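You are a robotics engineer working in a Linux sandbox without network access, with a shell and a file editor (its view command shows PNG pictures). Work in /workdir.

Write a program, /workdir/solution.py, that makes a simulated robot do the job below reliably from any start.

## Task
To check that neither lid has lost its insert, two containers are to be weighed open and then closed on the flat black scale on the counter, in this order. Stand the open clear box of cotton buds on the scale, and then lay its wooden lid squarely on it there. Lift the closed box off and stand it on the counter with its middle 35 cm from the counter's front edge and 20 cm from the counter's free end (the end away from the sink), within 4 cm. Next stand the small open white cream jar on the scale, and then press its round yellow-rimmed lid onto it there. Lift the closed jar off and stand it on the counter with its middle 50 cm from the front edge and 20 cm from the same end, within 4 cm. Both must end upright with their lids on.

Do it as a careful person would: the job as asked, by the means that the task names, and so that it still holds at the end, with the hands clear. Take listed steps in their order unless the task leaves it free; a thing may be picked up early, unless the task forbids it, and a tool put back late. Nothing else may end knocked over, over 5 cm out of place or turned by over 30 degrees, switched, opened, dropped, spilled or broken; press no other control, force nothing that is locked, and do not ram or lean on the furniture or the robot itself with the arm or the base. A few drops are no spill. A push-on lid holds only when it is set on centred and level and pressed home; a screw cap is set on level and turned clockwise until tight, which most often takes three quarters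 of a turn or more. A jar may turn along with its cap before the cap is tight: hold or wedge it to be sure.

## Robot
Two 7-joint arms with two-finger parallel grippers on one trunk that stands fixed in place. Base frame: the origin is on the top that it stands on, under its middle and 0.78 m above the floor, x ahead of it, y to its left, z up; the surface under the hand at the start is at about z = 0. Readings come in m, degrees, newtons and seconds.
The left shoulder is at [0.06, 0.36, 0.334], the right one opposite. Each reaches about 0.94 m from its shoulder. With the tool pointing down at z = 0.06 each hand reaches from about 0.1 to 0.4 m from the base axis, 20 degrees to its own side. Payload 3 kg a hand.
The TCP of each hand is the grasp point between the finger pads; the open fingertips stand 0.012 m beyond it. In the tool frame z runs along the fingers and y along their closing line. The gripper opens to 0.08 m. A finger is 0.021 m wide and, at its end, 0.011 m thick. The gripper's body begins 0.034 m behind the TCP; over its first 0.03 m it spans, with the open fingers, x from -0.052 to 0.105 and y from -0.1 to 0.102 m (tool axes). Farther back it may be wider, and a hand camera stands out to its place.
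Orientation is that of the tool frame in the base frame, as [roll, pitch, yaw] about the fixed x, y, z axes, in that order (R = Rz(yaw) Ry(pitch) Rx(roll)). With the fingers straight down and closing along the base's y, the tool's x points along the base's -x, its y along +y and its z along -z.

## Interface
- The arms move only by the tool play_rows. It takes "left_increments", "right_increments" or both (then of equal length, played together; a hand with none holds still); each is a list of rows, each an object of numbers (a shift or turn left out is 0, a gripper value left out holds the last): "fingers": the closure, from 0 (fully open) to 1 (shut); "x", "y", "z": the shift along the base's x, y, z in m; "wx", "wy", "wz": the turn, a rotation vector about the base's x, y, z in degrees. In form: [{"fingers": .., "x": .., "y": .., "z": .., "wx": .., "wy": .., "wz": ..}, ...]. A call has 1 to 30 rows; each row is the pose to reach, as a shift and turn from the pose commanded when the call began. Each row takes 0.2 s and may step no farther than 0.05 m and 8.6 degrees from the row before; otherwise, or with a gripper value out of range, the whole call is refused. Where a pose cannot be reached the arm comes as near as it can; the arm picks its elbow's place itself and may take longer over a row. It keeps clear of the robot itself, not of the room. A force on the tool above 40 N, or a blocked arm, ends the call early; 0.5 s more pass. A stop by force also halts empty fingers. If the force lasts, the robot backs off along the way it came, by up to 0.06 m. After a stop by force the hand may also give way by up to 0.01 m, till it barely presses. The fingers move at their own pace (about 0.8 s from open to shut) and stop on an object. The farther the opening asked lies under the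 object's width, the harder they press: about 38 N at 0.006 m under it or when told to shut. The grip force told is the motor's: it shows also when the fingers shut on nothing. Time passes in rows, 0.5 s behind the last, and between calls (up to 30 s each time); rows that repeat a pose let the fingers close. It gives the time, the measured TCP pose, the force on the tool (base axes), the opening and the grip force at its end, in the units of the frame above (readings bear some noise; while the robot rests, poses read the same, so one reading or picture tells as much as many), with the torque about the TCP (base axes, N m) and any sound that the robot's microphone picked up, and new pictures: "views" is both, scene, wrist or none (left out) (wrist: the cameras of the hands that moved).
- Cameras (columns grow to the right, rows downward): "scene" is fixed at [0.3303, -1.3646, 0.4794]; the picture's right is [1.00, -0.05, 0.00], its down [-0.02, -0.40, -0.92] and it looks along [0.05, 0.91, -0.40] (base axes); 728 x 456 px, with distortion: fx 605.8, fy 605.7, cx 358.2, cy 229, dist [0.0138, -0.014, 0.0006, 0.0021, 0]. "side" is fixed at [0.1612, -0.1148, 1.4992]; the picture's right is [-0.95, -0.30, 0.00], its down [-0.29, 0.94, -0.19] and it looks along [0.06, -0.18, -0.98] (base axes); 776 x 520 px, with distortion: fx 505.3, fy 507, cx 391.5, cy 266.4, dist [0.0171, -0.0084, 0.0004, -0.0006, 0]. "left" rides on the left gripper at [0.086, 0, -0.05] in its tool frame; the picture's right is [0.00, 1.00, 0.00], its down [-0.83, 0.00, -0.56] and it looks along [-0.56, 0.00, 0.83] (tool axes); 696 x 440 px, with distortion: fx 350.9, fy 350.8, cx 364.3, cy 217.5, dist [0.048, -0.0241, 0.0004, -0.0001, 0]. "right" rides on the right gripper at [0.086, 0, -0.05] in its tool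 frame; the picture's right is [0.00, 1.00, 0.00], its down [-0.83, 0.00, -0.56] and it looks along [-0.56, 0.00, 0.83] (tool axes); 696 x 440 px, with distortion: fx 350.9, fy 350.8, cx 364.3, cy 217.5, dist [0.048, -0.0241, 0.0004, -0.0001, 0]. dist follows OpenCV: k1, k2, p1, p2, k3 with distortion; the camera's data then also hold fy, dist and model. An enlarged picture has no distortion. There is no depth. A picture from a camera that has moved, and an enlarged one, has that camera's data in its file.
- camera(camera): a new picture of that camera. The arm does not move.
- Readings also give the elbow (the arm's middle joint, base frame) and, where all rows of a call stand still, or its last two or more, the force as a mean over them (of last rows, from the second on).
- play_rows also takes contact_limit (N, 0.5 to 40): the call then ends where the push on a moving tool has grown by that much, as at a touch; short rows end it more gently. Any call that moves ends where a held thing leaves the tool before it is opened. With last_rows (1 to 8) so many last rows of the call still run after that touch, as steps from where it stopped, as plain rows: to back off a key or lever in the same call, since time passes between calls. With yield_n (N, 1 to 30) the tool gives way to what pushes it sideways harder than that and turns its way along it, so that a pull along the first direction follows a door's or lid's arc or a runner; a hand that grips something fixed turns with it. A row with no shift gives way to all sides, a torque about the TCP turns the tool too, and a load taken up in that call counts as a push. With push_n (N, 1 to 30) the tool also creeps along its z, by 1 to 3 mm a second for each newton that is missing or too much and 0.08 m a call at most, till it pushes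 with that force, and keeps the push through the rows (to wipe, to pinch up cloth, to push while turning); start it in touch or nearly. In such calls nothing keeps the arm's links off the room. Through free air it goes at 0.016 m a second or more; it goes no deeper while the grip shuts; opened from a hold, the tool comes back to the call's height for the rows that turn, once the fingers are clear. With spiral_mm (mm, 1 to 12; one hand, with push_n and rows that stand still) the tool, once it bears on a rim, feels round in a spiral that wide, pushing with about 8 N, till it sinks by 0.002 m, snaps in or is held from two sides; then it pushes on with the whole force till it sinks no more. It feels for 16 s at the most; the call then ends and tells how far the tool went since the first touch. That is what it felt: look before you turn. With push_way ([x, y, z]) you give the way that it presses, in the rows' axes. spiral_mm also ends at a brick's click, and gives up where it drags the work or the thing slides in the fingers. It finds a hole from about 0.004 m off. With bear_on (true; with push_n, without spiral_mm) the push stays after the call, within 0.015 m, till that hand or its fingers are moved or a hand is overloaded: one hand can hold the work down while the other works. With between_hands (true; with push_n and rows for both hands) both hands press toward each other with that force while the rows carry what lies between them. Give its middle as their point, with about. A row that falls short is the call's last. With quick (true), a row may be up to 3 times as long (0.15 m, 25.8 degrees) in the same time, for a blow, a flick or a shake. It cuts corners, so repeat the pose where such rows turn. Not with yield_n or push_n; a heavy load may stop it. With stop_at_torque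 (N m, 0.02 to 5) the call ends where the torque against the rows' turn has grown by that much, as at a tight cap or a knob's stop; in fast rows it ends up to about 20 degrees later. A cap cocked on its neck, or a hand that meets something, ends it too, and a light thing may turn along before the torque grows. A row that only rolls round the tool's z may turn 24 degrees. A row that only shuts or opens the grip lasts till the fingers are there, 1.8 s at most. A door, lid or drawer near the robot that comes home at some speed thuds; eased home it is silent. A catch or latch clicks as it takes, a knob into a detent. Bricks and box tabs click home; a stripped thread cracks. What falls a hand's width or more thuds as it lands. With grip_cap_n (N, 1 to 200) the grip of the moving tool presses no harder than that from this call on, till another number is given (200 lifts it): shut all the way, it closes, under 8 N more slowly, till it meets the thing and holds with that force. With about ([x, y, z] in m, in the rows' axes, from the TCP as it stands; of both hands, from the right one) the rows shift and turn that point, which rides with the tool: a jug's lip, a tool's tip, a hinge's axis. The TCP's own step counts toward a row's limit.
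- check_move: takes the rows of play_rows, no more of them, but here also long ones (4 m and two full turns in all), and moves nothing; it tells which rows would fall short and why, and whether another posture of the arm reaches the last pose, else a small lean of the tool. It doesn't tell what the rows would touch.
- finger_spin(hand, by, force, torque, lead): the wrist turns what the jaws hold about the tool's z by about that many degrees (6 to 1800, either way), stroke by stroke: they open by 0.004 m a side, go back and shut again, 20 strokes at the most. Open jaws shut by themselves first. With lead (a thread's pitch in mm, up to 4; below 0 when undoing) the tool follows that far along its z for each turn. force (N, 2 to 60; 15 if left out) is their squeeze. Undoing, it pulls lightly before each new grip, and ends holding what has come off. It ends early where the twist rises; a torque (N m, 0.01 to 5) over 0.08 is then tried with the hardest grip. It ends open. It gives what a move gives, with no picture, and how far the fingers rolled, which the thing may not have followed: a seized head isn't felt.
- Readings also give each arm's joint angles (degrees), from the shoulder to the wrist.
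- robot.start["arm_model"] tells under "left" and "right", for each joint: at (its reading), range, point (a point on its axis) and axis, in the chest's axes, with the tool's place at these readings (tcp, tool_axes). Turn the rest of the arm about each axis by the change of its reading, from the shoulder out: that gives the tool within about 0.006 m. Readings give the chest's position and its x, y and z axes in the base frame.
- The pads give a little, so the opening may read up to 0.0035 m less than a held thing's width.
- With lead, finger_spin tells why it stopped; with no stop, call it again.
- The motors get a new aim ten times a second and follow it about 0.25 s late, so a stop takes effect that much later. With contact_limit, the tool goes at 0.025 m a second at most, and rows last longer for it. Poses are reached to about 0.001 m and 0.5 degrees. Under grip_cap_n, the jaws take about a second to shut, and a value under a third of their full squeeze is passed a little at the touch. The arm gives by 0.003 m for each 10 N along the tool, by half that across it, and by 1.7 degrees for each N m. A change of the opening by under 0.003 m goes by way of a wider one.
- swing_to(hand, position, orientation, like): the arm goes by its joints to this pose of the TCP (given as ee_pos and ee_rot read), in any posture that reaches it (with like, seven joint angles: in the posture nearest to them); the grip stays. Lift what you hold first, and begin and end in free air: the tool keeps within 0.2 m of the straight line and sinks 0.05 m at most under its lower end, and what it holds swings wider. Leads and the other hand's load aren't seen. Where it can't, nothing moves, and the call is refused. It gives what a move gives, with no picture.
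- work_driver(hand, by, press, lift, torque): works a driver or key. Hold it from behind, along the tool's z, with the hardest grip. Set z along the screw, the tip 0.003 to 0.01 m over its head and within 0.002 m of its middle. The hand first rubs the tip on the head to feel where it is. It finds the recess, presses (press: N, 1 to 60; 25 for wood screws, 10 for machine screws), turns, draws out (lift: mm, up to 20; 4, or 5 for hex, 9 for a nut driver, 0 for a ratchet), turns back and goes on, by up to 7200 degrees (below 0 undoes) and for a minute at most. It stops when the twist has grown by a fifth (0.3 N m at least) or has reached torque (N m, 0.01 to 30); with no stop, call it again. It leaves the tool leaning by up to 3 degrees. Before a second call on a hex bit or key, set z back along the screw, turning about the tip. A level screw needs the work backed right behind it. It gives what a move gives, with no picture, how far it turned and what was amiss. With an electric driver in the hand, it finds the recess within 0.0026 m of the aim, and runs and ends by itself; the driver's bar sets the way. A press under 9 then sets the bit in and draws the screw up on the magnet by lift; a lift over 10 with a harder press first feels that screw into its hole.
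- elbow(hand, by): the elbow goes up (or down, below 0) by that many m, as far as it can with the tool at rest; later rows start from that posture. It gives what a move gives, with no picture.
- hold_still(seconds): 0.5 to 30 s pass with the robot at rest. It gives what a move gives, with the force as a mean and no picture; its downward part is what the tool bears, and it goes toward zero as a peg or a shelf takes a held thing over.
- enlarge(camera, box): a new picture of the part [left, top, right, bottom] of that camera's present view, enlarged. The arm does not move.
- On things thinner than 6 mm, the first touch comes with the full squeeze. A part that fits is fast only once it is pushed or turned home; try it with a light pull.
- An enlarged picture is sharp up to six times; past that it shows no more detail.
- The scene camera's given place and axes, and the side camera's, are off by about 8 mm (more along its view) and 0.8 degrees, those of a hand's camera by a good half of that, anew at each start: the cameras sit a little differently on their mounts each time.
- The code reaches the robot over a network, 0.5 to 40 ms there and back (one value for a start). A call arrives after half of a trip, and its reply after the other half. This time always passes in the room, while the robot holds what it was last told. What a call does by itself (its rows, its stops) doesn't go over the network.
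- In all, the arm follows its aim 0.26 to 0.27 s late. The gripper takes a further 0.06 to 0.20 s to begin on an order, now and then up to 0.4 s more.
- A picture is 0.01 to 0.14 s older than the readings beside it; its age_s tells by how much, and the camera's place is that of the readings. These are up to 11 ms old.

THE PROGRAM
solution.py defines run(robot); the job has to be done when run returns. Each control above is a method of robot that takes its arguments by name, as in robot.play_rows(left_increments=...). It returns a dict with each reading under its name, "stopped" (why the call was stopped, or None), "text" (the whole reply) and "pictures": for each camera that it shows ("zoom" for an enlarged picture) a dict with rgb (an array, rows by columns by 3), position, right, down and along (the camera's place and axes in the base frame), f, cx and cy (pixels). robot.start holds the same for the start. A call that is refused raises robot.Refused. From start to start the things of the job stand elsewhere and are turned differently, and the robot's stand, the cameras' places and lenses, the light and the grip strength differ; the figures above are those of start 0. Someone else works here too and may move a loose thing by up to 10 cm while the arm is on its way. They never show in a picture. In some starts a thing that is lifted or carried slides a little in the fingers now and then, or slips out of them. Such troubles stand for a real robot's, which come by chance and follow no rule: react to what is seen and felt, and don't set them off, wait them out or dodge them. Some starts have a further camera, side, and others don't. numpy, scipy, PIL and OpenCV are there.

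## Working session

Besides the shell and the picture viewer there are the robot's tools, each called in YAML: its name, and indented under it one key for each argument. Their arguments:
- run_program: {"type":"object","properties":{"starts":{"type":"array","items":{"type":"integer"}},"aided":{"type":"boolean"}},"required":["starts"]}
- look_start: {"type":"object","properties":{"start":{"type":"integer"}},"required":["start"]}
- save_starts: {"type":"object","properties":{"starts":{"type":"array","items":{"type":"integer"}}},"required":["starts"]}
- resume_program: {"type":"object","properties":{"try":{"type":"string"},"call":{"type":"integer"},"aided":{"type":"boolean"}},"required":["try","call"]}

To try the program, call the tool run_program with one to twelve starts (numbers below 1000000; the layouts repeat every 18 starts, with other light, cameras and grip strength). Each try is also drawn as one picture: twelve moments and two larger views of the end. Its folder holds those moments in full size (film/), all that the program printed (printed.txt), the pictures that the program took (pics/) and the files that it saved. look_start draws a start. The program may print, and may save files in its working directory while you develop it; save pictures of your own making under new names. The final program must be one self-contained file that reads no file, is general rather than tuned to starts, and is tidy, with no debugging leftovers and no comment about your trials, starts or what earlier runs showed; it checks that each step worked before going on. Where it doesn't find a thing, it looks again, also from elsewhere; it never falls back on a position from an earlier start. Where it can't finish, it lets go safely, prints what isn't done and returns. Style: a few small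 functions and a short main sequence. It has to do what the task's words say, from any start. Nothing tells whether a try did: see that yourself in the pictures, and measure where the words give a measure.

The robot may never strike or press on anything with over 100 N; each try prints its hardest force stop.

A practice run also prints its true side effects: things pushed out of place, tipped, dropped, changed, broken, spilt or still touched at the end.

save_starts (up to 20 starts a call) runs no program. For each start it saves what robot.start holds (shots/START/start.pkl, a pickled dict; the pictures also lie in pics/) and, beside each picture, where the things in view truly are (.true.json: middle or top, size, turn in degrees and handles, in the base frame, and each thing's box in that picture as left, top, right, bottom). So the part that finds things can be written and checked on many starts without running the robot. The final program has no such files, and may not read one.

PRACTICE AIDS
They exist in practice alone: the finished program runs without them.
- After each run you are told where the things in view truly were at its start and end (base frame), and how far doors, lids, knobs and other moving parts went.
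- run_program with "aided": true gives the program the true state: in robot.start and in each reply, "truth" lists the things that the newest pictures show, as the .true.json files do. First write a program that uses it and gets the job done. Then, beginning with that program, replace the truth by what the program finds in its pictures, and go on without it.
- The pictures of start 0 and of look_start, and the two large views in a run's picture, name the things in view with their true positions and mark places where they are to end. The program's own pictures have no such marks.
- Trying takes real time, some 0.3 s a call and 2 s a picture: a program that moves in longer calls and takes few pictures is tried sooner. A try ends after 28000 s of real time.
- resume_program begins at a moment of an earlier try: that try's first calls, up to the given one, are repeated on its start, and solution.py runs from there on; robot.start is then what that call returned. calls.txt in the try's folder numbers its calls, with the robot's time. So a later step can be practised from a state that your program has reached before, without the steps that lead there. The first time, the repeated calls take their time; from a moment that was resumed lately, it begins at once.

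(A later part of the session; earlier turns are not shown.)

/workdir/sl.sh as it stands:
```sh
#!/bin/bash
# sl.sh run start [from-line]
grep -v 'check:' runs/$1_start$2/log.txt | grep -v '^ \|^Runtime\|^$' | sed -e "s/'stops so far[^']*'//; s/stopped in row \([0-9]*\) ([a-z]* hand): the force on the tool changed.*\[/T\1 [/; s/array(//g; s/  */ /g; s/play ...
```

run_program:
  starts: [41,33,56,28,57,43]
  aided: true

```text
start 41: the program ran to its end; ended at 1077 s after 416 calls; force stops 0; side effects: none; picture: runs/015_start41/film.png
truly, at the start (base frame, m): cotton bud box middle [0.475, 0.16, 0.02], turned 0.0 degrees; bathroom scale pan top [0.27, -0.022, 0.024], turned 0.0 degrees; cotton bud box lid middle [0.537, 0.054, 0.006], turned -177.0 degrees; bathroom counter top [0.32, 0.335, 0.0], turned 0.0 degrees; body butter jar middle [0.265, 0.18, 0.025], turned -133.0 degrees; conditioner bottle flip lid middle [0.61, -0.21, 0.2], turned to -0.0 degrees (shut 0.0, open 150.0); conditioner bottle middle [0.61, -0.21, 0.097], turned -90.0 degrees; lid middle [0.61, 0.26, 0.202], turned -90.0 degrees; lid middle [0.51, -0.11, 0.005], turned 0.0 degrees; mouthwash bottle middle [0.61, 0.26, 0.107], turned -90.0 degrees; succulent middle [0.635, -0.41, 0.053], turned -90.0 degrees; cotton bud middle [0.475, 0.186, 0.006], turned 0.0 degrees; cotton bud middle [0.473, 0.18, 0.006], turned 0.0 degrees; cotton bud middle [0.477, 0.174, 0.006], turned 0.0 degrees; cotton bud middle [0.475, 0.169, 0.006], turned 0.0 degrees; cotton bud middle [0.473, 0.163, 0.006], turned 0.0 degrees
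truly, at the end (base frame, m): cotton bud box middle [0.272, -0.038, 0.044], turned -29.0 degrees; bathroom scale pan top [0.27, -0.022, 0.024], turned 0.0 degrees; cotton bud box lid middle [0.352, -0.048, 0.051], turned 151.0 degrees; bathroom counter top [0.32, 0.335, 0.0], turned 0.0 degrees; body butter jar middle [0.265, 0.18, 0.025], turned -133.0 degrees; soap pump middle [0.414, 0.47, 0.165], slid to -0.0 (shut 0.0, open 0.016); soap pump collar middle [0.43, 0.47, 0.076], turned 0.0 degrees; lid middle [0.61, 0.26, 0.202], turned -90.0 degrees; conditioner bottle flip lid middle [0.61, -0.21, 0.2], turned to -0.0 degrees (shut 0.0, open 150.0); tilting mirror glass middle [0.6, 0.58, 0.19], turned to 0.0 degrees (shut 0.0, open 40.0); soap dispenser middle [0.43, 0.47, 0.068], turned 0.0 degrees
truly, parts that move: conditioner bottle flip lid turns from 0 (shut) to 150 (open) degrees: -0 at the start, -0 to -0 on the way, -0 at the end; soap pump slides from 0 (shut) to 16 (open) mm: -0 at the start, -0 to -0 on the way, -0 at the end; tilting mirror glass turns from 0 (shut) to 40 (open) degrees: 0 at the start, 0 to 0 on the way, 0 at the end
Looking again: let fall ('wooden lid', 0, 'edge', 0.015) now [0.446, -0.005, 0.02] tilt 22.
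Looking again: the wooden lid is not seen clearly.
Looking again: the wooden lid is not seen clearly.
Looking again: the wooden lid is not seen clearly.
Looking again: the wooden lid is not seen clearly.
Looking again: the wooden lid is not seen clearly.
Looking again: the wooden lid is not seen clearly.
Looking again: let fall ('wooden lid', 0, 'mid', 0.062) now [0.352, -0.048, 0.051] tilt 34.
Looking again: no hand has a free way to move the wooden lid.
Not done: box, jar

start 33: the program ran to its end; ended at 1021 s after 453 calls; force stops 0; side effects: none; picture: runs/015_start33/film.png
truly, at the start (base frame, m): cotton bud box middle [0.475, 0.21, 0.02], turned 0.0 degrees; bathroom scale pan top [0.27, 0.028, 0.024], turned 0.0 degrees; cotton bud box lid middle [0.5, 0.054, 0.006], turned -39.0 degrees; bathroom counter top [0.32, 0.385, 0.0], turned 0.0 degrees; body butter jar middle [0.213, 0.217, 0.025], turned 116.0 degrees; conditioner bottle flip lid middle [0.61, -0.16, 0.2], turned to -0.0 degrees (shut 0.0, open 150.0); lid middle [0.61, 0.31, 0.202], turned -90.0 degrees; conditioner bottle middle [0.61, -0.16, 0.097], turned -90.0 degrees; mouthwash bottle middle [0.61, 0.31, 0.107], turned -90.0 degrees; lid middle [0.51, -0.06, 0.005], turned 0.0 degrees; tumbler middle [0.5, 0.4, 0.046], turned -90.0 degrees; toothpaste tube middle [0.63, 0.45, 0.083], turned -90.0 degrees; soap pump middle [0.414, 0.52, 0.165], slid to -0.0 (shut 0.0, open 0.016); succulent middle [0.635, -0.36, 0.053], turned -90.0 degrees; soap pump collar middle [0.43, 0.52, 0.076], turned 0.0 degrees; cotton bud middle [0.475, 0.236, 0.006], turned 0.0 degrees
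truly, at the end (base frame, m): cotton bud box middle [0.285, -0.25, 0.02], turned -14.0 degrees; bathroom scale pan top [0.27, 0.028, 0.024], turned 0.0 degrees; cotton bud box lid middle [0.286, -0.251, 0.042], turned -15.0 degrees; bathroom counter top [0.32, 0.385, 0.0], turned 0.0 degrees; body butter jar middle [0.274, 0.006, 0.049], turned 119.0 degrees; soap pump middle [0.414, 0.52, 0.165], slid to -0.0 (shut 0.0, open 0.016); lid middle [0.61, 0.31, 0.202], turned -90.0 degrees; soap pump collar middle [0.43, 0.52, 0.076], turned 0.0 degrees
truly, parts that move: conditioner bottle flip lid turns from 0 (shut) to 150 (open) degrees: -0 at the start, -0 to -0 on the way, -0 at the end; soap pump slides from 0 (shut) to 16 (open) mm: -0 at the start, -0 to -0 on the way, -0 at the end; tilting mirror glass turns from 0 (shut) to 40 (open) degrees: 0 at the start, 0 to 0 on the way, 0 at the end
Looking again: let fall ('wooden lid', 0, 'mid', 0.05) now [0.327, 0.025, 0.07] tilt 0.
Looking again: the wooden lid is not seen clearly.
Looking again: let fall ('yellow lid', 0, 'edge', 0.022) now [0.437, -0.051, 0.021] tilt 27.
Looking again: the yellow lid is not seen clearly.
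Looking again: the yellow lid is not seen clearly.
Looking again: the yellow lid is not seen clearly.
Looking again: the yellow lid is not where it was expected.
Looking again: the yellow lid is not where it was expected.
Looking again: the yellow lid is not seen clearly.
Not done: jar

start 56: the program ran to its end; ended at 728 s after 283 calls; force stops 0; side effects: cotton bud box is still touched; picture: runs/015_start56/film.png
truly, at the start (base frame, m): cotton bud box middle [0.475, 0.11, 0.02], turned 0.0 degrees; bathroom scale pan top [0.27, -0.072, 0.024], turned 0.0 degrees; cotton bud box lid middle [0.643, -0.014, 0.006], turned -104.0 degrees; bathroom counter top [0.32, 0.285, 0.0], turned 0.0 degrees; body butter jar middle [0.173, 0.153, 0.025], turned 118.0 degrees; lid middle [0.61, 0.21, 0.202], turned -90.0 degrees; conditioner bottle flip lid middle [0.61, -0.26, 0.2], turned to -0.0 degrees (shut 0.0, open 150.0); mouthwash bottle middle [0.61, 0.21, 0.107], turned -90.0 degrees; conditioner bottle middle [0.61, -0.26, 0.097], turned -90.0 degrees; cotton bud middle [0.475, 0.136, 0.006], turned 0.0 degrees; cotton bud middle [0.477, 0.124, 0.006], turned 0.0 degrees; cotton bud middle [0.473, 0.13, 0.006], turned 0.0 degrees; cotton bud middle [0.475, 0.119, 0.006], turned 0.0 degrees; cotton bud middle [0.477, 0.107, 0.006], turned 0.0 degrees; cotton bud middle [0.473, 0.113, 0.006], turned 0.0 degrees; cotton bud middle [0.475, 0.101, 0.006], turned 0.0 degrees
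truly, at the end (base frame, m): cotton bud box middle [0.459, 0.049, 0.033], turned -3.0 degrees; bathroom scale pan top [0.27, -0.072, 0.024], turned 0.0 degrees; cotton bud box lid middle [0.643, -0.014, 0.006], turned -104.0 degrees; bathroom counter top [0.32, 0.285, 0.0], turned 0.0 degrees; body butter jar middle [0.173, 0.153, 0.025], turned 118.0 degrees; cotton bud middle [0.459, 0.049, 0.018], turned -5.0 degrees; cotton bud middle [0.459, 0.056, 0.018], turned -5.0 degrees; cotton bud middle [0.459, 0.044, 0.019], turned -4.0 degrees; cotton bud middle [0.459, 0.061, 0.018], turned -4.0 degrees; cotton bud middle [0.458, 0.038, 0.019], turned -4.0 degrees; cotton bud middle [0.46, 0.065, 0.018], turned -4.0 degrees; cotton bud middle [0.458, 0.033, 0.019], turned -5.0 degrees; cotton bud middle [0.46, 0.071, 0.018], turned -5.0 degrees; cotton bud middle [0.458, 0.028, 0.019], turned -6.0 degrees; cotton bud middle [0.46, 0.076, 0.018], turned -4.0 degrees; toothbrush middle [0.34, 0.21, 0.008], turned 8.0 degrees
truly, parts that move: conditioner bottle flip lid turns from 0 (shut) to 150 (open) degrees: -0 at the start, -0 to -0 on the way, -0 at the end; soap pump slides from 0 (shut) to 16 (open) mm: -0 at the start, -0 to -0 on the way, -0 at the end; tilting mirror glass turns from 0 (shut) to 40 (open) degrees: 0 at the start, 0 to 0 on the way, 0 at the end
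Looking again: let fall ('box', 0, 'edge', 0.012) now [0.451, 0.052, 0.034] tilt 20.
Looking again: the box is not seen clearly.
Looking again: a finger met something beside the box.
Looking again: a finger met something beside the box.
Looking again: a finger met something beside the box.
Looking again: a finger met something beside the box.
Looking again: a finger met something beside the box.
CRASH ')
                         ^^^^^^^^^^^^^^^^^^^^^^^^^^^^^^^^^^^^^^^
RuntimeError: too many troubles

start 28: the program ran to its end; ended at 958 s after 425 calls; force stops 0; side effects: cotton bud box is still touched; picture: runs/015_start28/film.png
truly, at the start (base frame, m): cotton bud box middle [0.475, 0.11, 0.02], turned 0.0 degrees; bathroom scale pan top [0.27, -0.072, 0.024], turned 0.0 degrees; cotton bud box lid middle [0.617, -0.058, 0.006], turned 159.0 degrees; bathroom counter top [0.32, 0.285, 0.0], turned 0.0 degrees; body butter jar middle [0.159, 0.174, 0.025], turned -179.0 degrees; lid middle [0.61, 0.21, 0.202], turned -90.0 degrees; conditioner bottle flip lid middle [0.61, -0.26, 0.2], turned to -0.0 degrees (shut 0.0, open 150.0); mouthwash bottle middle [0.61, 0.21, 0.107], turned -90.0 degrees; conditioner bottle middle [0.61, -0.26, 0.097], turned -90.0 degrees; toothpaste tube middle [0.63, 0.35, 0.083], turned -90.0 degrees; tumbler middle [0.5, 0.3, 0.046], turned -90.0 degrees; lid middle [0.51, -0.16, 0.005], turned 0.0 degrees; cotton bud middle [0.475, 0.136, 0.006], turned 0.0 degrees; cotton bud middle [0.477, 0.124, 0.006], turned 0.0 degrees; cotton bud middle [0.473, 0.13, 0.006], turned 0.0 degrees; cotton bud middle [0.475, 0.119, 0.006], turned 0.0 degrees
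truly, at the end (base frame, m): cotton bud box middle [0.295, -0.281, 0.034], turned -58.0 degrees; bathroom scale pan top [0.27, -0.072, 0.024], turned 0.0 degrees; cotton bud box lid middle [0.354, -0.348, 0.006], turned 126.0 degrees; bathroom counter top [0.32, 0.285, 0.0], turned 0.0 degrees; body butter jar middle [0.159, 0.174, 0.025], turned -179.0 degrees; cotton bud middle [0.295, -0.283, 0.019], turned -58.0 degrees; cotton bud middle [0.298, -0.281, 0.02], turned -58.0 degrees; cotton bud middle [0.291, -0.285, 0.019], turned -58.0 degrees; cotton bud middle [0.302, -0.279, 0.02], turned -58.0 degrees; cotton bud middle [0.287, -0.288, 0.018], turned -58.0 degrees; cotton bud middle [0.306, -0.276, 0.021], turned -58.0 degrees; cotton bud middle [0.283, -0.29, 0.018], turned -58.0 degrees; cotton bud middle [0.28, -0.292, 0.017], turned -58.0 degrees; cotton bud middle [0.276, -0.294, 0.016], turned -58.0 degrees; cotton bud middle [0.272, -0.297, 0.016], turned -58.0 degrees; bathroom scale middle [0.27, -0.09, 0.012], turned 0.0 degrees
truly, parts that move: conditioner bottle flip lid turns from 0 (shut) to 150 (open) degrees: -0 at the start, -0 to -0 on the way, -0 at the end; soap pump slides from 0 (shut) to 16 (open) mm: -0 at the start, -0 to -0 on the way, -0 at the end; tilting mirror glass turns from 0 (shut) to 40 (open) degrees: 0 at the start, 0 to 0 on the way, 0 at the end
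Looking again: the wooden lid does not go on.
Looking again: a finger met something beside the wooden lid.
Looking again: the left hand lost what it held.
Looking again: let fall ('wooden lid', 1, 'edge', 0.012) now [0.353, -0.346, 0.006] tilt 0.
Looking again: a finger met something beside the box.
Looking again: a finger met something beside the box.
Looking again: a finger met something beside the box.
CRASH ')
                         ^^^^^^^^^^^^^^^^^^^^^^^^^^^^^^^^^^^^^^^
RuntimeError: too many troubles

start 57: the program ran to its end; ended at 536 s after 208 calls; force stops 0; side effects: cream jar tipped; cream jar was dropped, not set down; picture: runs/015_start57/film.png
truly, at the start (base frame, m): cotton bud box middle [0.475, -0.49, 0.02], turned 0.0 degrees; bathroom scale pan top [0.27, -0.672, 0.024], turned 0.0 degrees; cotton bud box lid middle [0.631, -0.677, 0.006], turned 164.0 degrees; body butter jar middle [0.111, -0.226, 0.025], turned -30.0 degrees; tilting mirror glass middle [0.6, -0.07, 0.19], turned to 0.0 degrees (shut 0.0, open 40.0); lid middle [0.61, -0.39, 0.202], turned -90.0 degrees; soap pump middle [0.414, -0.18, 0.165], slid to -0.0 (shut 0.0, open 0.016); soap pump collar middle [0.43, -0.18, 0.076], turned 0.0 degrees; mouthwash bottle middle [0.61, -0.39, 0.107], turned -90.0 degrees; cotton bud middle [0.473, -0.504, 0.006], turned 0.0 degrees; cotton bud middle [0.477, -0.51, 0.006], turned 0.0 degrees; cotton bud middle [0.475, -0.499, 0.006], turned 0.0 degrees; cotton bud middle [0.475, -0.516, 0.006], turned 0.0 degrees; cotton bud middle [0.477, -0.493, 0.006], turned 0.0 degrees; cotton bud middle [0.473, -0.487, 0.006], turned 0.0 degrees; cotton bud middle [0.475, -0.481, 0.006], turned 0.0 degrees
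truly, at the end (base frame, m): cotton bud box middle [0.282, -0.953, 0.02], turned 30.0 degrees; bathroom scale pan top [0.27, -0.672, 0.024], turned 0.0 degrees; cotton bud box lid middle [0.282, -0.954, 0.042], turned -150.0 degrees; bathroom counter top [0.32, -0.315, 0.0], turned 0.0 degrees; body butter jar middle [0.343, -0.415, 0.025], turned 86.0 degrees; ceiling light switch middle [0.51, 0.509, 0.427], turned to 7.0 degrees (shut -7.0, open 7.0); mirror light switch middle [0.56, 0.509, 0.427], turned to 7.0 degrees (shut -7.0, open 7.0); fan switch middle [0.61, 0.509, 0.427], turned to -7.0 degrees (shut -7.0, open 7.0); hair dryer plug middle [0.51, 0.508, 0.17], turned 0.0 degrees; soap pump middle [0.414, -0.18, 0.165], slid to -0.0 (shut 0.0, open 0.016); worn brush head middle [0.6, 0.27, 0.202], turned 0.0 degrees; soap pump collar middle [0.43, -0.18, 0.076], turned 0.0 degrees; toothbrush charger plug middle [0.63, 0.508, 0.17], turned 0.0 degrees
truly, parts that move: tilting mirror glass turns from 0 (shut) to 40 (open) degrees: 0 at the start, 0 to 0 on the way, 0 at the end; soap pump slides from 0 (shut) to 16 (open) mm: -0 at the start, -0 to -0 on the way, -0 at the end; mirror light switch turns from -7 (shut) to 7 (open) degrees: 7 at the start, 7 to 7 on the way, 7 at the end; fan switch turns from -7 (shut) to 7 (open) degrees: -7 at the start, -7 to -7 on the way, -7 at the end; conditioner bottle flip lid turns from 0 (shut) to 150 (open) degrees: -0 at the start, -0 to -0 on the way, -0 at the end; left upper drawer slides from 0 (shut) to 410 (open) mm: 0 at the start, 0 to 0 on the way, 0 at the end; right upper drawer slides from 0 (shut) to 410 (open) mm: 0 at the start, 0 to 0 on the way, 0 at the end; ceiling light switch turns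 from -7 (shut) to 7 (open) degrees: 7 at the start, 7 to 7 on the way, 7 at the end
Looking again: a finger met something beside the wooden lid.
Looking again: let fall ('jar', 0, 'edge', 0.02) now [0.343, -0.415, 0.025] tilt 180.
Looking again: the jar or its lid is not found.
Looking again: the jar or its lid is not found.
Looking again: the jar or its lid is not found.
Looking again: the jar or its lid is not found.
Looking again: the jar or its lid is not found.
CRASH ')
                         ^^^^^^^^^^^^^^^^^^^^^^^^^^^^^^^^^^^^^^^
RuntimeError: too many troubles

start 43: the program ran to its end; ended at 770 s after 284 calls; force stops 0; side effects: cotton bud box is still touched; picture: runs/015_start43/film.png
truly, at the start (base frame, m): cotton bud box middle [0.475, 0.21, 0.02], turned 0.0 degrees; bathroom scale pan top [0.27, 0.028, 0.024], turned 0.0 degrees; cotton bud box lid middle [0.599, 0.141, 0.006], turned -51.0 degrees; bathroom counter top [0.32, 0.385, 0.0], turned 0.0 degrees; body butter jar middle [0.174, 0.247, 0.025], turned -142.0 degrees; conditioner bottle flip lid middle [0.61, -0.16, 0.2], turned to -0.0 degrees (shut 0.0, open 150.0); lid middle [0.61, 0.31, 0.202], turned -90.0 degrees; conditioner bottle middle [0.61, -0.16, 0.097], turned -90.0 degrees; mouthwash bottle middle [0.61, 0.31, 0.107], turned -90.0 degrees; succulent middle [0.635, -0.36, 0.053], turned -90.0 degrees; tumbler middle [0.5, 0.4, 0.046], turned -90.0 degrees; soap pump middle [0.414, 0.52, 0.165], slid to -0.0 (shut 0.0, open 0.016); lid middle [0.51, -0.06, 0.005], turned 0.0 degrees; cotton bud middle [0.475, 0.236, 0.006], turned 0.0 degrees; cotton bud middle [0.473, 0.23, 0.006], turned 0.0 degrees; cotton bud middle [0.477, 0.224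, 0.006], turned 0.0 degrees
truly, at the end (base frame, m): cotton bud box middle [0.467, 0.163, 0.032], turned -2.0 degrees; bathroom scale pan top [0.27, 0.028, 0.024], turned 0.0 degrees; cotton bud box lid middle [0.599, 0.141, 0.006], turned -51.0 degrees; bathroom counter top [0.32, 0.385, 0.0], turned 0.0 degrees; body butter jar middle [0.174, 0.247, 0.025], turned -142.0 degrees; cotton bud middle [0.468, 0.164, 0.017], turned -1.0 degrees; cotton bud middle [0.467, 0.159, 0.017], turned -1.0 degrees; cotton bud middle [0.467, 0.153, 0.017], turned -1.0 degrees; cotton bud middle [0.468, 0.172, 0.017], turned 0.0 degrees; cotton bud middle [0.467, 0.148, 0.017], turned -1.0 degrees; cotton bud middle [0.468, 0.179, 0.017], turned 0.0 degrees; cotton bud middle [0.467, 0.143, 0.017], turned -1.0 degrees; cotton bud middle [0.468, 0.185, 0.017], turned 0.0 degrees; cotton bud middle [0.467, 0.138, 0.017], turned -1.0 degrees; cotton bud middle [0.468, 0.192, 0.017], turned -1.0 degrees; toothbrush middle [0.34, 0.31, 0.008], turned 8.0 degrees
truly, parts that move: conditioner bottle flip lid turns from 0 (shut) to 150 (open) degrees: -0 at the start, -0 to -0 on the way, -0 at the end; soap pump slides from 0 (shut) to 16 (open) mm: -0 at the start, -0 to -0 on the way, -0 at the end; tilting mirror glass turns from 0 (shut) to 40 (open) degrees: 0 at the start, 0 to 0 on the way, 0 at the end
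Looking again: let fall ('box', 0, 'edge', 0.025) now [0.456, 0.158, 0.033] tilt 18.
Looking again: no hand has a free way to move the box.
Looking again: no hand has a free way to move the box.
Looking again: a finger met something beside the box.
Looking again: a finger met something beside the box.
Looking again: a finger met something beside the box.
Looking again: a finger met something beside the box.
CRASH ')
                         ^^^^^^^^^^^^^^^^^^^^^^^^^^^^^^^^^^^^^^^
RuntimeError: too many troubles
```

```bash
cd /workdir; W=190 ./sl.sh 015 28 | grep -v 'settle\|detect' | sed -n '9,75p'; echo; W=190 ./sl.sh 015 57 | grep -v 'settle\|detect' | sed -n '9,28p'
```

```text
[44|104s] grip left 1 0.0693 28.7 [ 0.4736 0.1101 0.0223 -0.4003 0.1 ]
[46|110s] pr left [0.268, -0.0875, 0.0525] F [-0.3, -0.3, 0.0] gap 0.0692 T9 
[47|111s] pr left [0.2685, -0.0878, 0.0526] F [0.0, -0.2, 0.8] gap 0.0692 T3 
[49|113s] fit 4 box [ 0.2687 -0.0872 0.024 -14.4 ] share 0.63 err [-0.3 0.8 0. ] yaw 0.6 tilt 0
[49|113s] fit 5 box [ 0.2689 -0.0872 0.024 -14.2 ] share 0.60 err [-0.1 0.8 0. ] yaw 0.8 tilt 0
[49|113s] fit 6 box [ 0.2687 -0.0872 0.024 -14.2 ] share 0.62 err [-0.3 0.8 0. ] yaw 0.8 tilt 0
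[52|121s] put_lid_on box
[54|121s] plan 5 left 0 [ 0.609 -0.056 0.016 -18. 0. ] via [0. 0.] lift 0.060 [0. 0.] end [ 0.2687 -0.0872 0.0857 -14.2 0. ]
[55|126s] fit 7 box [ 0.2685 -0.0875 0.024 -14.3 ] share 0.61 err [-0.5 0.5 0. ] yaw 0.7 tilt 0
[55|126s] fit 8 box [ 0.2684 -0.0876 0.024 -14.4 ] share 0.62 err [-0.6 0.4 0. ] yaw 0.6 tilt 0
[55|126s] fit 9 box [ 0.2684 -0.0867 0.024 -15.9 ] share 0.61 err [-0.6 1.3 0. ] yaw -0.9 tilt 0
[56|132s] fit 10 wooden lid [ 0.6172 -0.0574 -0.0007 -21.2 ] share 0.94 err [ 0.2 0.6 -0.7] yaw -0.2 tilt 0
[56|132s] fit 11 wooden lid [ 0.6174 -0.0574 -0.001 -21. ] share 0.99 err [ 0.4 0.6 -1. ] yaw 0.0 tilt 0
[56|132s] fit 12 wooden lid [ 0.6169 -0.0572 0. -20.8 ] share 0.80 err [-0.1 0.8 0. ] yaw 0.2 tilt 0
[58|140s] pr left [0.6179, -0.0561, 0.0159] F [-0.8, -0.2, 0.5] gap 0.0801 
[63|144s] grip left 1 0.0709 28.9 [ 0.6172 -0.0576 0.0162 -20.7028 0.4 ]
[64|148s] fit 13 wooden lid [ 0.2715 -0.0869 0.08 -15.1028] share 0.54 err [1.5 0.1 1. ] yaw -1.1 tilt 1
[64|148s] fit 14 wooden lid [ 0.2706 -0.0855 0.0819 -14.9028] share 0.41 err [0.6 1.5 2.9] yaw -0.9 tilt 1
[67|153s] pr left [0.268, -0.088, 0.0787] F [-0.1, 0.1, 0.2] gap 0.0709 T7 
[68|154s] pr left [0.2684, -0.0877, 0.0789] F [0.2, -0.6, 0.7] gap 0.0709 T2 
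[71|158s] pr left [0.2705, -0.0881, 0.0788] F [-0.1, 1.1, -0.5] gap 0.0709 T6 
[72|159s] pr left [0.2708, -0.0883, 0.0788] F [0.1, 0.0, 0.4] gap 0.0709 T3 
[76|163s] pr left [0.2664, -0.0875, 0.0825] F [0.5, 0.3, 0.0] gap 0.0709 T4 
[77|164s] pr left [0.2656, -0.0875, 0.0813] F [0.1, -0.7, -1.3] gap 0.0709 T3 
[78|165s] pr left [0.2658, -0.0872, 0.081] F [0.7, 0.4, -0.2] gap 0.0709 T3 
[84|170s] pr left [0.269, -0.086, 0.0839] F [-0.3, 0.5, 0.6] gap 0.0709 T2 
[88|175s] pr left [0.2686, -0.0895, 0.0799] F [0.2, 0.1, -0.2] gap 0.0709 T5 
[89|176s] pr left [0.2681, -0.0885, 0.0787] F [0.0, 0.7, 0.4] gap 0.0709 T2 
[90|177s] pr left [0.2685, -0.089, 0.0783] F [-0.4, 0.1, 1.1] gap 0.0709 T3 
[96|182s] pr left [0.2682, -0.0861, 0.0823] F [0.6, 0.0, -0.3] gap 0.0709 T4 
[97|183s] pr left [0.2678, -0.0861, 0.0823] F [-0.2, -0.1, 1.0] gap 0.0709 T3 
[103|189s] pr left [0.2692, -0.0879, 0.0822] F [0.5, -1.0, -0.1] gap 0.0709 T4 
[104|190s] pr left [0.2688, -0.0877, 0.0822] F [0.4, 0.8, 0.9] gap 0.0709 T3 
[106|193s] pr left [0.2728, -0.0887, 0.0826] F [0.3, -0.7, 1.0] gap 0.0709 T4 
[107|194s] pr left [0.2723, -0.0888, 0.0823] F [-0.2, 0.1, 1.4] gap 0.0709 T3 
[109|196s] pr left [0.2647, -0.086, 0.0823] F [-0.5, 0.0, 0.1] gap 0.0709 T4 
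[110|197s] pr left [0.2649, -0.0862, 0.0823] F [-0.2, 0.1, 0.5] gap 0.0709 T2 
[110|197s] TROUBLE the wooden lid does not go on
[112|205s] pr left [0.6166, -0.0591, 0.0186] F [-0.5, 0.4, 0.4] gap 0.0709 T17 
[113|206s] pr left [0.6169, -0.0583, 0.0182] F [-0.1, -0.1, 0.4] gap 0.0709 T3 
[140|256s] survey [-0.075 -0.549] wall 0.7 {'sca': [0.269, -0.088, 0.0, 0.0], 'woo': [0.609, -0.056, 0.0, -18.0], 'box': [0.264, -0.096, 0.024, -18.0], 'yel': [0.505, -0.158, 0.0, 0.0], 'jar
[140|256s] put_lid_on box
[142|256s] plan 8 left 0 [ 0.609 -0.056 0.016 -18. 0. ] via [0. 0.] lift 0.060 [0. 0.] end [ 0.264 -0.096 0.0857 -18. 0. ]
[143|291s] fit 15 box [ 0.2703 -0.0913 0.024 -15.6 ] share 0.57 err [0.3 1.7 0. ] yaw -0.6 tilt 0
[143|291s] fit 16 box [ 0.2703 -0.0913 0.024 -15.7 ] share 0.59 err [0.3 1.7 0. ] yaw -0.7 tilt 0
[143|291s] fit 17 box [ 0.2704 -0.0913 0.024 -15.6 ] share 0.62 err [0.4 1.7 0. ] yaw -0.6 tilt 0
[144|298s] fit 18 wooden lid [ 0.617 -0.0578 -0.0011 -21.2 ] share 1.00 err [ 0. 1.2 -1.1] yaw -0.2 tilt 0
[144|298s] fit 19 wooden lid [ 0.6169 -0.0577 -0.0006 -21.2 ] share 1.00 err [-0.1 1.3 -0.6] yaw -0.2 tilt 0
[144|298s] fit 20 wooden lid [ 0.6168 -0.0576 0. -21.2 ] share 0.80 err [-0.2 1.4 0. ] yaw -0.2 tilt 0
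[148|306s] pr left [0.6178, -0.0583, 0.0229] F [0.3, -0.2, 0.6] gap 0.0799 T20 
[149|307s] pr left [0.618, -0.0582, 0.0229] F [-0.2, 0.7, 0.2] gap 0.08 T3 
[149|307s] TROUBLE a finger met something beside the wooden lid
[173|352s] survey [-0.073 -0.549] wall 0.7 {'sca': [0.267, -0.088, 0.0, 0.0], 'woo': [0.613, -0.006, 0.0, -18.0], 'box': [0.263, -0.098, 0.024, -18.0], 'yel': [0.503, -0.158, 0.0, 0.0], 'jar
[173|352s] put_lid_on box
[175|352s] plan 11 left 0 [ 0.613 -0.006 0.016 -18. 0. ] via [0. 0.] lift 0.060 [0. 0.] end [ 0.263 -0.0975 0.0857 -18. 0. ]
[176|388s] fit 21 box [ 0.2702 -0.0913 0.024 -15.7 ] share 0.61 err [0.2 1.7 0. ] yaw -0.7 tilt 0
[176|388s] fit 22 box [ 0.2702 -0.0913 0.024 -15.7 ] share 0.63 err [0.2 1.7 0. ] yaw -0.7 tilt 0
[176|388s] fit 23 box [ 0.2702 -0.0913 0.024 -15.7 ] share 0.63 err [0.2 1.7 0. ] yaw -0.7 tilt 0
[177|395s] fit 24 wooden lid [ 0.6208 -0.0064 -0.0007 -20.2 ] share 0.86 err [ 0.8 0.6 -0.7] yaw -0.2 tilt 0
[177|395s] fit 25 wooden lid [ 0.6208 -0.0064 -0.0009 -20.2 ] share 1.00 err [ 0.8 0.6 -0.9] yaw -0.2 tilt 0
[177|395s] fit 26 wooden lid [ 0.6205 -0.0063 0. -20.2 ] share 0.80 err [0.5 0.7 0. ] yaw -0.2 tilt 0
[183|405s] pr left [0.6201, -0.0058, 0.016] F [0.5, -0.3, -0.2] gap 0.08 
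[187|409s] grip left 1 0.0712 28.6 [ 0.6205 -0.0061 0.016 -20.6017 -0.5 ]
[188|411s] pr left [0.5631, -0.0345, 0.0799] F [-1.9, -0.4, 0.2] gap 0.0001 stopped in row 8 (left hand): the held thing left the tool; the comman 
[188|411s] TROUBLE the left hand lost what it held
[215|461s] survey [-0.075 -0.549] wall 0.7 {'sca': [0.265, -0.088, 0.0, 0.0], 'woo': [0.607, -0.006, 0.0, -18.0], 'box': [0.264, -0.095, 0.024, -18.0], 'yel': [0.505, -0.158, 0.0, 0.0], 'jar
[215|461s] put_lid_on box

[32|81s] grip right 1 0.0694 38.2 [ 0.4746 -0.4905 0.022 0.0005 0.1 ]
[34|88s] pr right [0.2721, -0.6884, 0.0461] F [0.3, 0.1, 1.5] gap 0.0694 T11 
[35|89s] pr right [0.2736, -0.6887, 0.0458] F [0.1, -1.1, 1.2] gap 0.0694 T3 
[36|90s] pr right [0.2733, -0.6887, 0.0458] F [0.2, -0.7, 1.0] gap 0.0694 T2 
[38|93s] fit 4 box [ 0.2737 -0.6888 0.024 45.2 ] share 0.61 err [-0.3 -0.8 0. ] yaw 0.2 tilt 0
[38|93s] fit 5 box [ 0.2737 -0.6888 0.024 45.3 ] share 0.63 err [-0.3 -0.8 0. ] yaw 0.3 tilt 0
[38|93s] fit 6 box [ 0.2737 -0.6888 0.024 45.4 ] share 0.62 err [-0.3 -0.8 0. ] yaw 0.4 tilt 0
[41|100s] put_lid_on box
[43|100s] plan 5 right 0 [ 0.628 -0.676 0.016 -18. 0. ] via [0. 0.] lift 0.060 [0. 0.] end [ 0.2737 -0.6888 0.0857 45.4 0. ]
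[44|105s] fit 7 box [ 0.2733 -0.688 0.024 44.7 ] share 0.59 err [-0.7 -0. 0. ] yaw -0.3 tilt 0
[44|105s] fit 8 box [ 0.2732 -0.688 0.024 44.8 ] share 0.61 err [-0.8 -0. 0. ] yaw -0.2 tilt 0
[44|105s] fit 9 box [ 0.2736 -0.6883 0.024 44.3 ] share 0.51 err [-0.4 -0.3 0. ] yaw -0.7 tilt 0
[45|112s] fit 10 wooden lid [ 0.6314 -0.6768 -0.0007 -16.2 ] share 1.00 err [ 0.4 0.2 -0.7] yaw -0.2 tilt 0
[45|112s] fit 11 wooden lid [ 0.6314 -0.6768 -0.0006 -16.2 ] share 1.00 err [ 0.4 0.2 -0.6] yaw -0.2 tilt 0
[45|112s] fit 12 wooden lid [ 0.6311 -0.6766 0. -16. ] share 1.00 err [0.1 0.4 0. ] yaw 0.0 tilt 0
[51|123s] pr right [0.6303, -0.6768, 0.023] F [-0.2, 0.3, 1.9] gap 0.0801 T20 
[52|124s] pr right [0.631, -0.6764, 0.0231] F [-0.1, -0.1, 1.3] gap 0.0801 T3 
[52|124s] TROUBLE a finger met something beside the wooden lid
[69|157s] survey [-0.07 -1.152] wall 0.705 {'sca': [0.27, -0.688, 0.0, 0.0], 'woo': [0.606, -0.596, 0.0, -12.0], 'box': [0.274, -0.691, 0.024, 48.0], 'yel': [0.508, -0.76, 0.0, 0.0], 'jar': 
[69|157s] put_lid_on box
```

```bash
cd /workdir; for s in 41 33 56 43 28; do echo == $s; W=170 ./sl.sh 015 $s | grep -A14 'let fall' | grep 'fit\|detect\|TROUBLE\|survey\|TILT\|plan' | cut -c1-200 | head -${N:-17}; done; grep -h -B3 'lost what' runs/012_start*/log.txt | cut -c1-200
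```

```text
== 41
[64|147s] TROUBLE let fall ('wooden lid', 0, 'edge', 0.015) now [0.446, -0.005, 0.02] tilt 22
[89|195s] survey [-0.066 -0.501] wall 0.705 {'sca': [0.27, -0.04, 0.0, 0.0], 'woo': [0.444, -0.006, 0.0, 0.0], 'box': [0.272, -0.042, 0.024, -30.0], 'yel': [0.508, -0.11,
[91|195s] plan 8 left 0 [ 0.444 -0.006 0.016 0. 0. ] via [0. 0.] lift 0.060 [0.1 0. ] end [ 0.2715 -0.042 0.0857 -30. 0. ]
[92|230s] detect box 1 1.23 [ 0.2715 -0.0435 0.024 -30. ]
[92|230s] fit 13 box [ 0.2726 -0.0405 0.024 -30. ] share 0.72 err [-0.4 -1.5 0. ] yaw 0.0 tilt 0
[92|230s] fit 14 box [ 0.2726 -0.0404 0.024 -30. ] share 0.71 err [-0.4 -1.4 0. ] yaw 0.0 tilt 0
[92|230s] fit 15 box [ 0.2727 -0.0405 0.024 -30. ] share 0.77 err [-0.3 -1.5 0. ] yaw 0.0 tilt 0
[93|236s] detect wooden lid 1 0.83 [ 0.448 -0.006 0. -90. ]
[93|236s] fit 16 wooden lid [ 0.4547 -0.0048 -0.0041 -90.1 ] share 0.66 err [ 8.7 0.2 -2.1] yaw 89.9 tilt 22
[93|236s] fit 17 wooden lid [ 0.4548 -0.0048 -0.0043 -90.1 ] share 0.67 err [ 8.8 0.2 -2.3] yaw 89.9 tilt 22
[93|236s] TILTED wooden lid
[96|243s] plan 9 None
[353|910s] TROUBLE let fall ('wooden lid', 0, 'mid', 0.062) now [0.352, -0.048, 0.051] tilt 34
[378|957s] survey [-0.066 -0.501] wall 0.705 {'sca': [0.27, -0.04, 0.0, 0.0], 'woo': [0.354, -0.05, 0.06, -30.0], 'box': [0.269, -0.041, 0.024, -30.0], 'yel': [0.508, -0.
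[380|957s] plan 33 left 0 [ 0.354 -0.05 0.0757 -30. 0. ] via [0. 0.] lift 0.020 [0. 0.] end [ 0.2685 -0.0405 0.0857 -30. 0. ]
[381|984s] detect box 1 1.23 [ 0.2715 -0.039 0.024 -30. ]
[381|984s] fit 65 box [ 0.2728 -0.0404 0.024 -28.9 ] share 0.72 err [ 0.8 -2.4 0. ] yaw 0.1 tilt 0
== 33
[64|150s] TROUBLE let fall ('wooden lid', 0, 'mid', 0.05) now [0.327, 0.025, 0.07] tilt 0
[90|198s] detect box 20 0.67 [ 0.2745 -0.0015 0.012 -18. ]
[90|198s] survey [-0.063 -0.45 ] wall 0.71 {'sca': [0.277, 0.008, 0.0, 0.0], 'woo': [0.331, 0.024, 0.06, -24.0], 'box': [0.276, -0.001, 0.024, -18.0], 'yel': [0.511, -0.0
[90|198s] plan 6 None
[92|233s] detect wooden lid 1 0.53 [ 0.321 0.058 0.024 72. ]
[92|233s] fit 13 wooden lid [ 0.3195 0.0515 0.0265 70.2 ] share 0.66 err [ -7.5 26.5 -37.5] yaw -89.8 tilt 0
[92|233s] fit 14 wooden lid [ 0.3198 0.0481 0.0364 70.2 ] share 0.82 err [ -7.2 23.1 -27.6] yaw -89.8 tilt 0
[92|233s] TILTED wooden lid
[95|240s] plan 8 None
[97|245s] detect wooden lid 1 0.57 [ 0.3698 0.0281 0.024 72. ]
[97|245s] fit 15 wooden lid [ 0.375 0.0296 0.0182 70.2 ] share 0.66 err [ 48. 4.6 -45.8] yaw -89.8 tilt 0
[244|533s] TROUBLE let fall ('yellow lid', 0, 'edge', 0.022) now [0.437, -0.051, 0.021] tilt 27
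[267|576s] survey [-0.062 -0.45 ] wall 0.71 {'sca': [0.274, 0.008, 0.0, 0.0], 'woo': [0.29, -0.25, 0.036, -18.0], 'yel': [0.438, -0.052, 0.0, 0.0], 'jar': [0.276, 0.006, 
[267|576s] plan 29 None
[269|598s] detect yellow lid 1 0.54 [ 0.442 -0.05 0. 0. ]
[269|598s] fit 54 yellow lid [ 0.4464 -0.048 0.0098 0. ] share 0.31 err [9.4 3. 9.8] yaw -1.0 tilt 27
[269|598s] fit 55 yellow lid [ 0.4426 -0.0499 0.0199 0. ] share 0.22 err [ 5.6 1.1 19.9] yaw -1.0 tilt 27
== 56
[47|109s] TROUBLE let fall ('box', 0, 'edge', 0.012) now [0.451, 0.052, 0.034] tilt 20
[72|155s] survey [-0.057 -0.546] wall 0.71 {'sca': [0.279, -0.088, 0.0, 0.0], 'woo': [0.649, -0.008, 0.0, 78.0], 'box': [0.456, 0.058, 0.0, 0.0], 'yel': [0.515, -0.156, 0
[74|155s] plan 5 left 0 [ 0.456 0.0585 0.022 -180. 0. ] via [0. 0.] lift 0.042 [0. 0.] end [ 0.279 -0.088 0.046 -180. 0. ]
[76|193s] detect box 1 0.70 [0.42 0.051 0. 0. ]
[76|193s] fit 4 box [ 0.4127 0.058 0. -3.4 ] share 0.47 err [-38.3 6. 0. ] yaw -3.4 tilt 20
[76|193s] fit 5 box [ 0.4127 0.058 0. -3.2 ] share 0.45 err [-38.3 6. 0. ] yaw -3.2 tilt 20
[76|193s] TROUBLE the box is not seen clearly
[100|240s] detect yellow lid 18 0.44 [ 0.511 -0.158 0.012 0. ]
[100|240s] survey [-0.057 -0.546] wall 0.71 {'sca': [0.279, -0.088, 0.0, 0.0], 'woo': [0.647, -0.01, 0.0, 78.0], 'box': [0.456, 0.058, 0.0, 0.0], 'yel': [0.515, -0.156, 0
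[102|240s] plan 8 left 0 [0.456 0.0585 0.022 0. 0. ] via [0. 0.] lift 0.042 [0. 0.] end [ 0.279 -0.088 0.046 -30. 0. ]
[103|275s] detect box 1 1.06 [0.4545 0.0525 0. 0. ]
== 43
[43|103s] TROUBLE let fall ('box', 0, 'edge', 0.025) now [0.456, 0.158, 0.033] tilt 18
[68|150s] survey [-0.065 -0.45 ] wall 0.705 {'sca': [0.271, 0.008, 0.0, 0.0], 'woo': [0.597, 0.138, 0.0, -54.0], 'box': [0.456, 0.156, 0.0, 0.0], 'yel': [0.509, -0.062, 0
[70|150s] plan 5 right 0 [ 0.4555 0.156 0.022 180. 0. ] via [0. 0.] lift 0.042 [0. 0.] end [ 0.271 0.008 0.046 180. 0. ]
[72|189s] detect box 1 0.61 [0.43 0.132 0. 0. ]
[72|189s] fit 4 box [0.4302 0.1279 0. 4.2 ] share 0.45 err [-25.8 -30.1 0. ] yaw 3.2 tilt 18
[72|189s] fit 5 box [ 0.43 0.1237 0. -0.1 ] share 0.45 err [-26. -34.3 0. ] yaw -1.1 tilt 18
[72|189s] fit 6 box [ 0.43 0.1237 0. -0. ] share 0.43 err [-26. -34.3 0. ] yaw -1.0 tilt 18
[76|199s] plan 6 None
[76|199s] TROUBLE no hand has a free way to move the box
[98|243s] survey [-0.065 -0.453] wall 0.705 {'sca': [0.271, 0.008, 0.0, 0.0], 'woo': [0.597, 0.138, 0.0, -54.0], 'box': [0.456, 0.158, 0.0, 0.0], 'yel': [0.509, -0.062, 0
== 28
[257|562s] TROUBLE let fall ('wooden lid', 1, 'edge', 0.012) now [0.353, -0.346, 0.006] tilt 0
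[282|607s] detect box 20 0.62 [ 0.2905 -0.2745 0.012 -48. ]
[282|607s] survey [-0.074 -0.549] wall 0.7 {'sca': [0.266, -0.088, 0.0, 0.0], 'woo': [0.35, -0.342, 0.0, -54.0], 'box': [0.292, -0.276, 0.0, -48.0], 'yel': [0.504, -0.158
[286|607s] plan 22 left 0.044j [ 0.3214 -0.3087 0.03 -138. 0. ] via [0.15 0.06] lift 0.042 [0. 0.] end [ 0.3085 -0.0994 0.054 -105. 0. ]
[288|641s] detect box 1 0.75 [ 0.2905 -0.282 0. -42. ]
[288|641s] fit 41 box [ 0.2998 -0.2787 0. -41.7 ] share 0.44 err [-0.2 -7.7 0. ] yaw 1.3 tilt 17
[288|641s] fit 42 box [ 0.3006 -0.2765 0. -45.6 ] share 0.41 err [ 0.6 -5.5 0. ] yaw -2.6 tilt 17
[288|641s] fit 43 box [ 0.3007 -0.2766 0. -45.9 ] share 0.44 err [ 0.7 -5.6 0. ] yaw -2.9 tilt 17
[296|654s] TROUBLE a finger met something beside the box
[36|86s]   settle [-0.2  0.4  0.3] [ 0.4721 -0.3753  0.0223  5.9003  0.1   ]
[37|88s]   grip right 1 0.0695 31.6 [ 0.472  -0.375   0.0221  5.999   0.2   ]
[38|90s]    play_rows right [0.4463, -0.4362, 0.084] F [0.4, -0.1, 0.4] gap 0.0 stopped in row 7 (right hand): the held thing left the tool; the comma []
[38|90s] TROUBLE the right hand lost what it held
```

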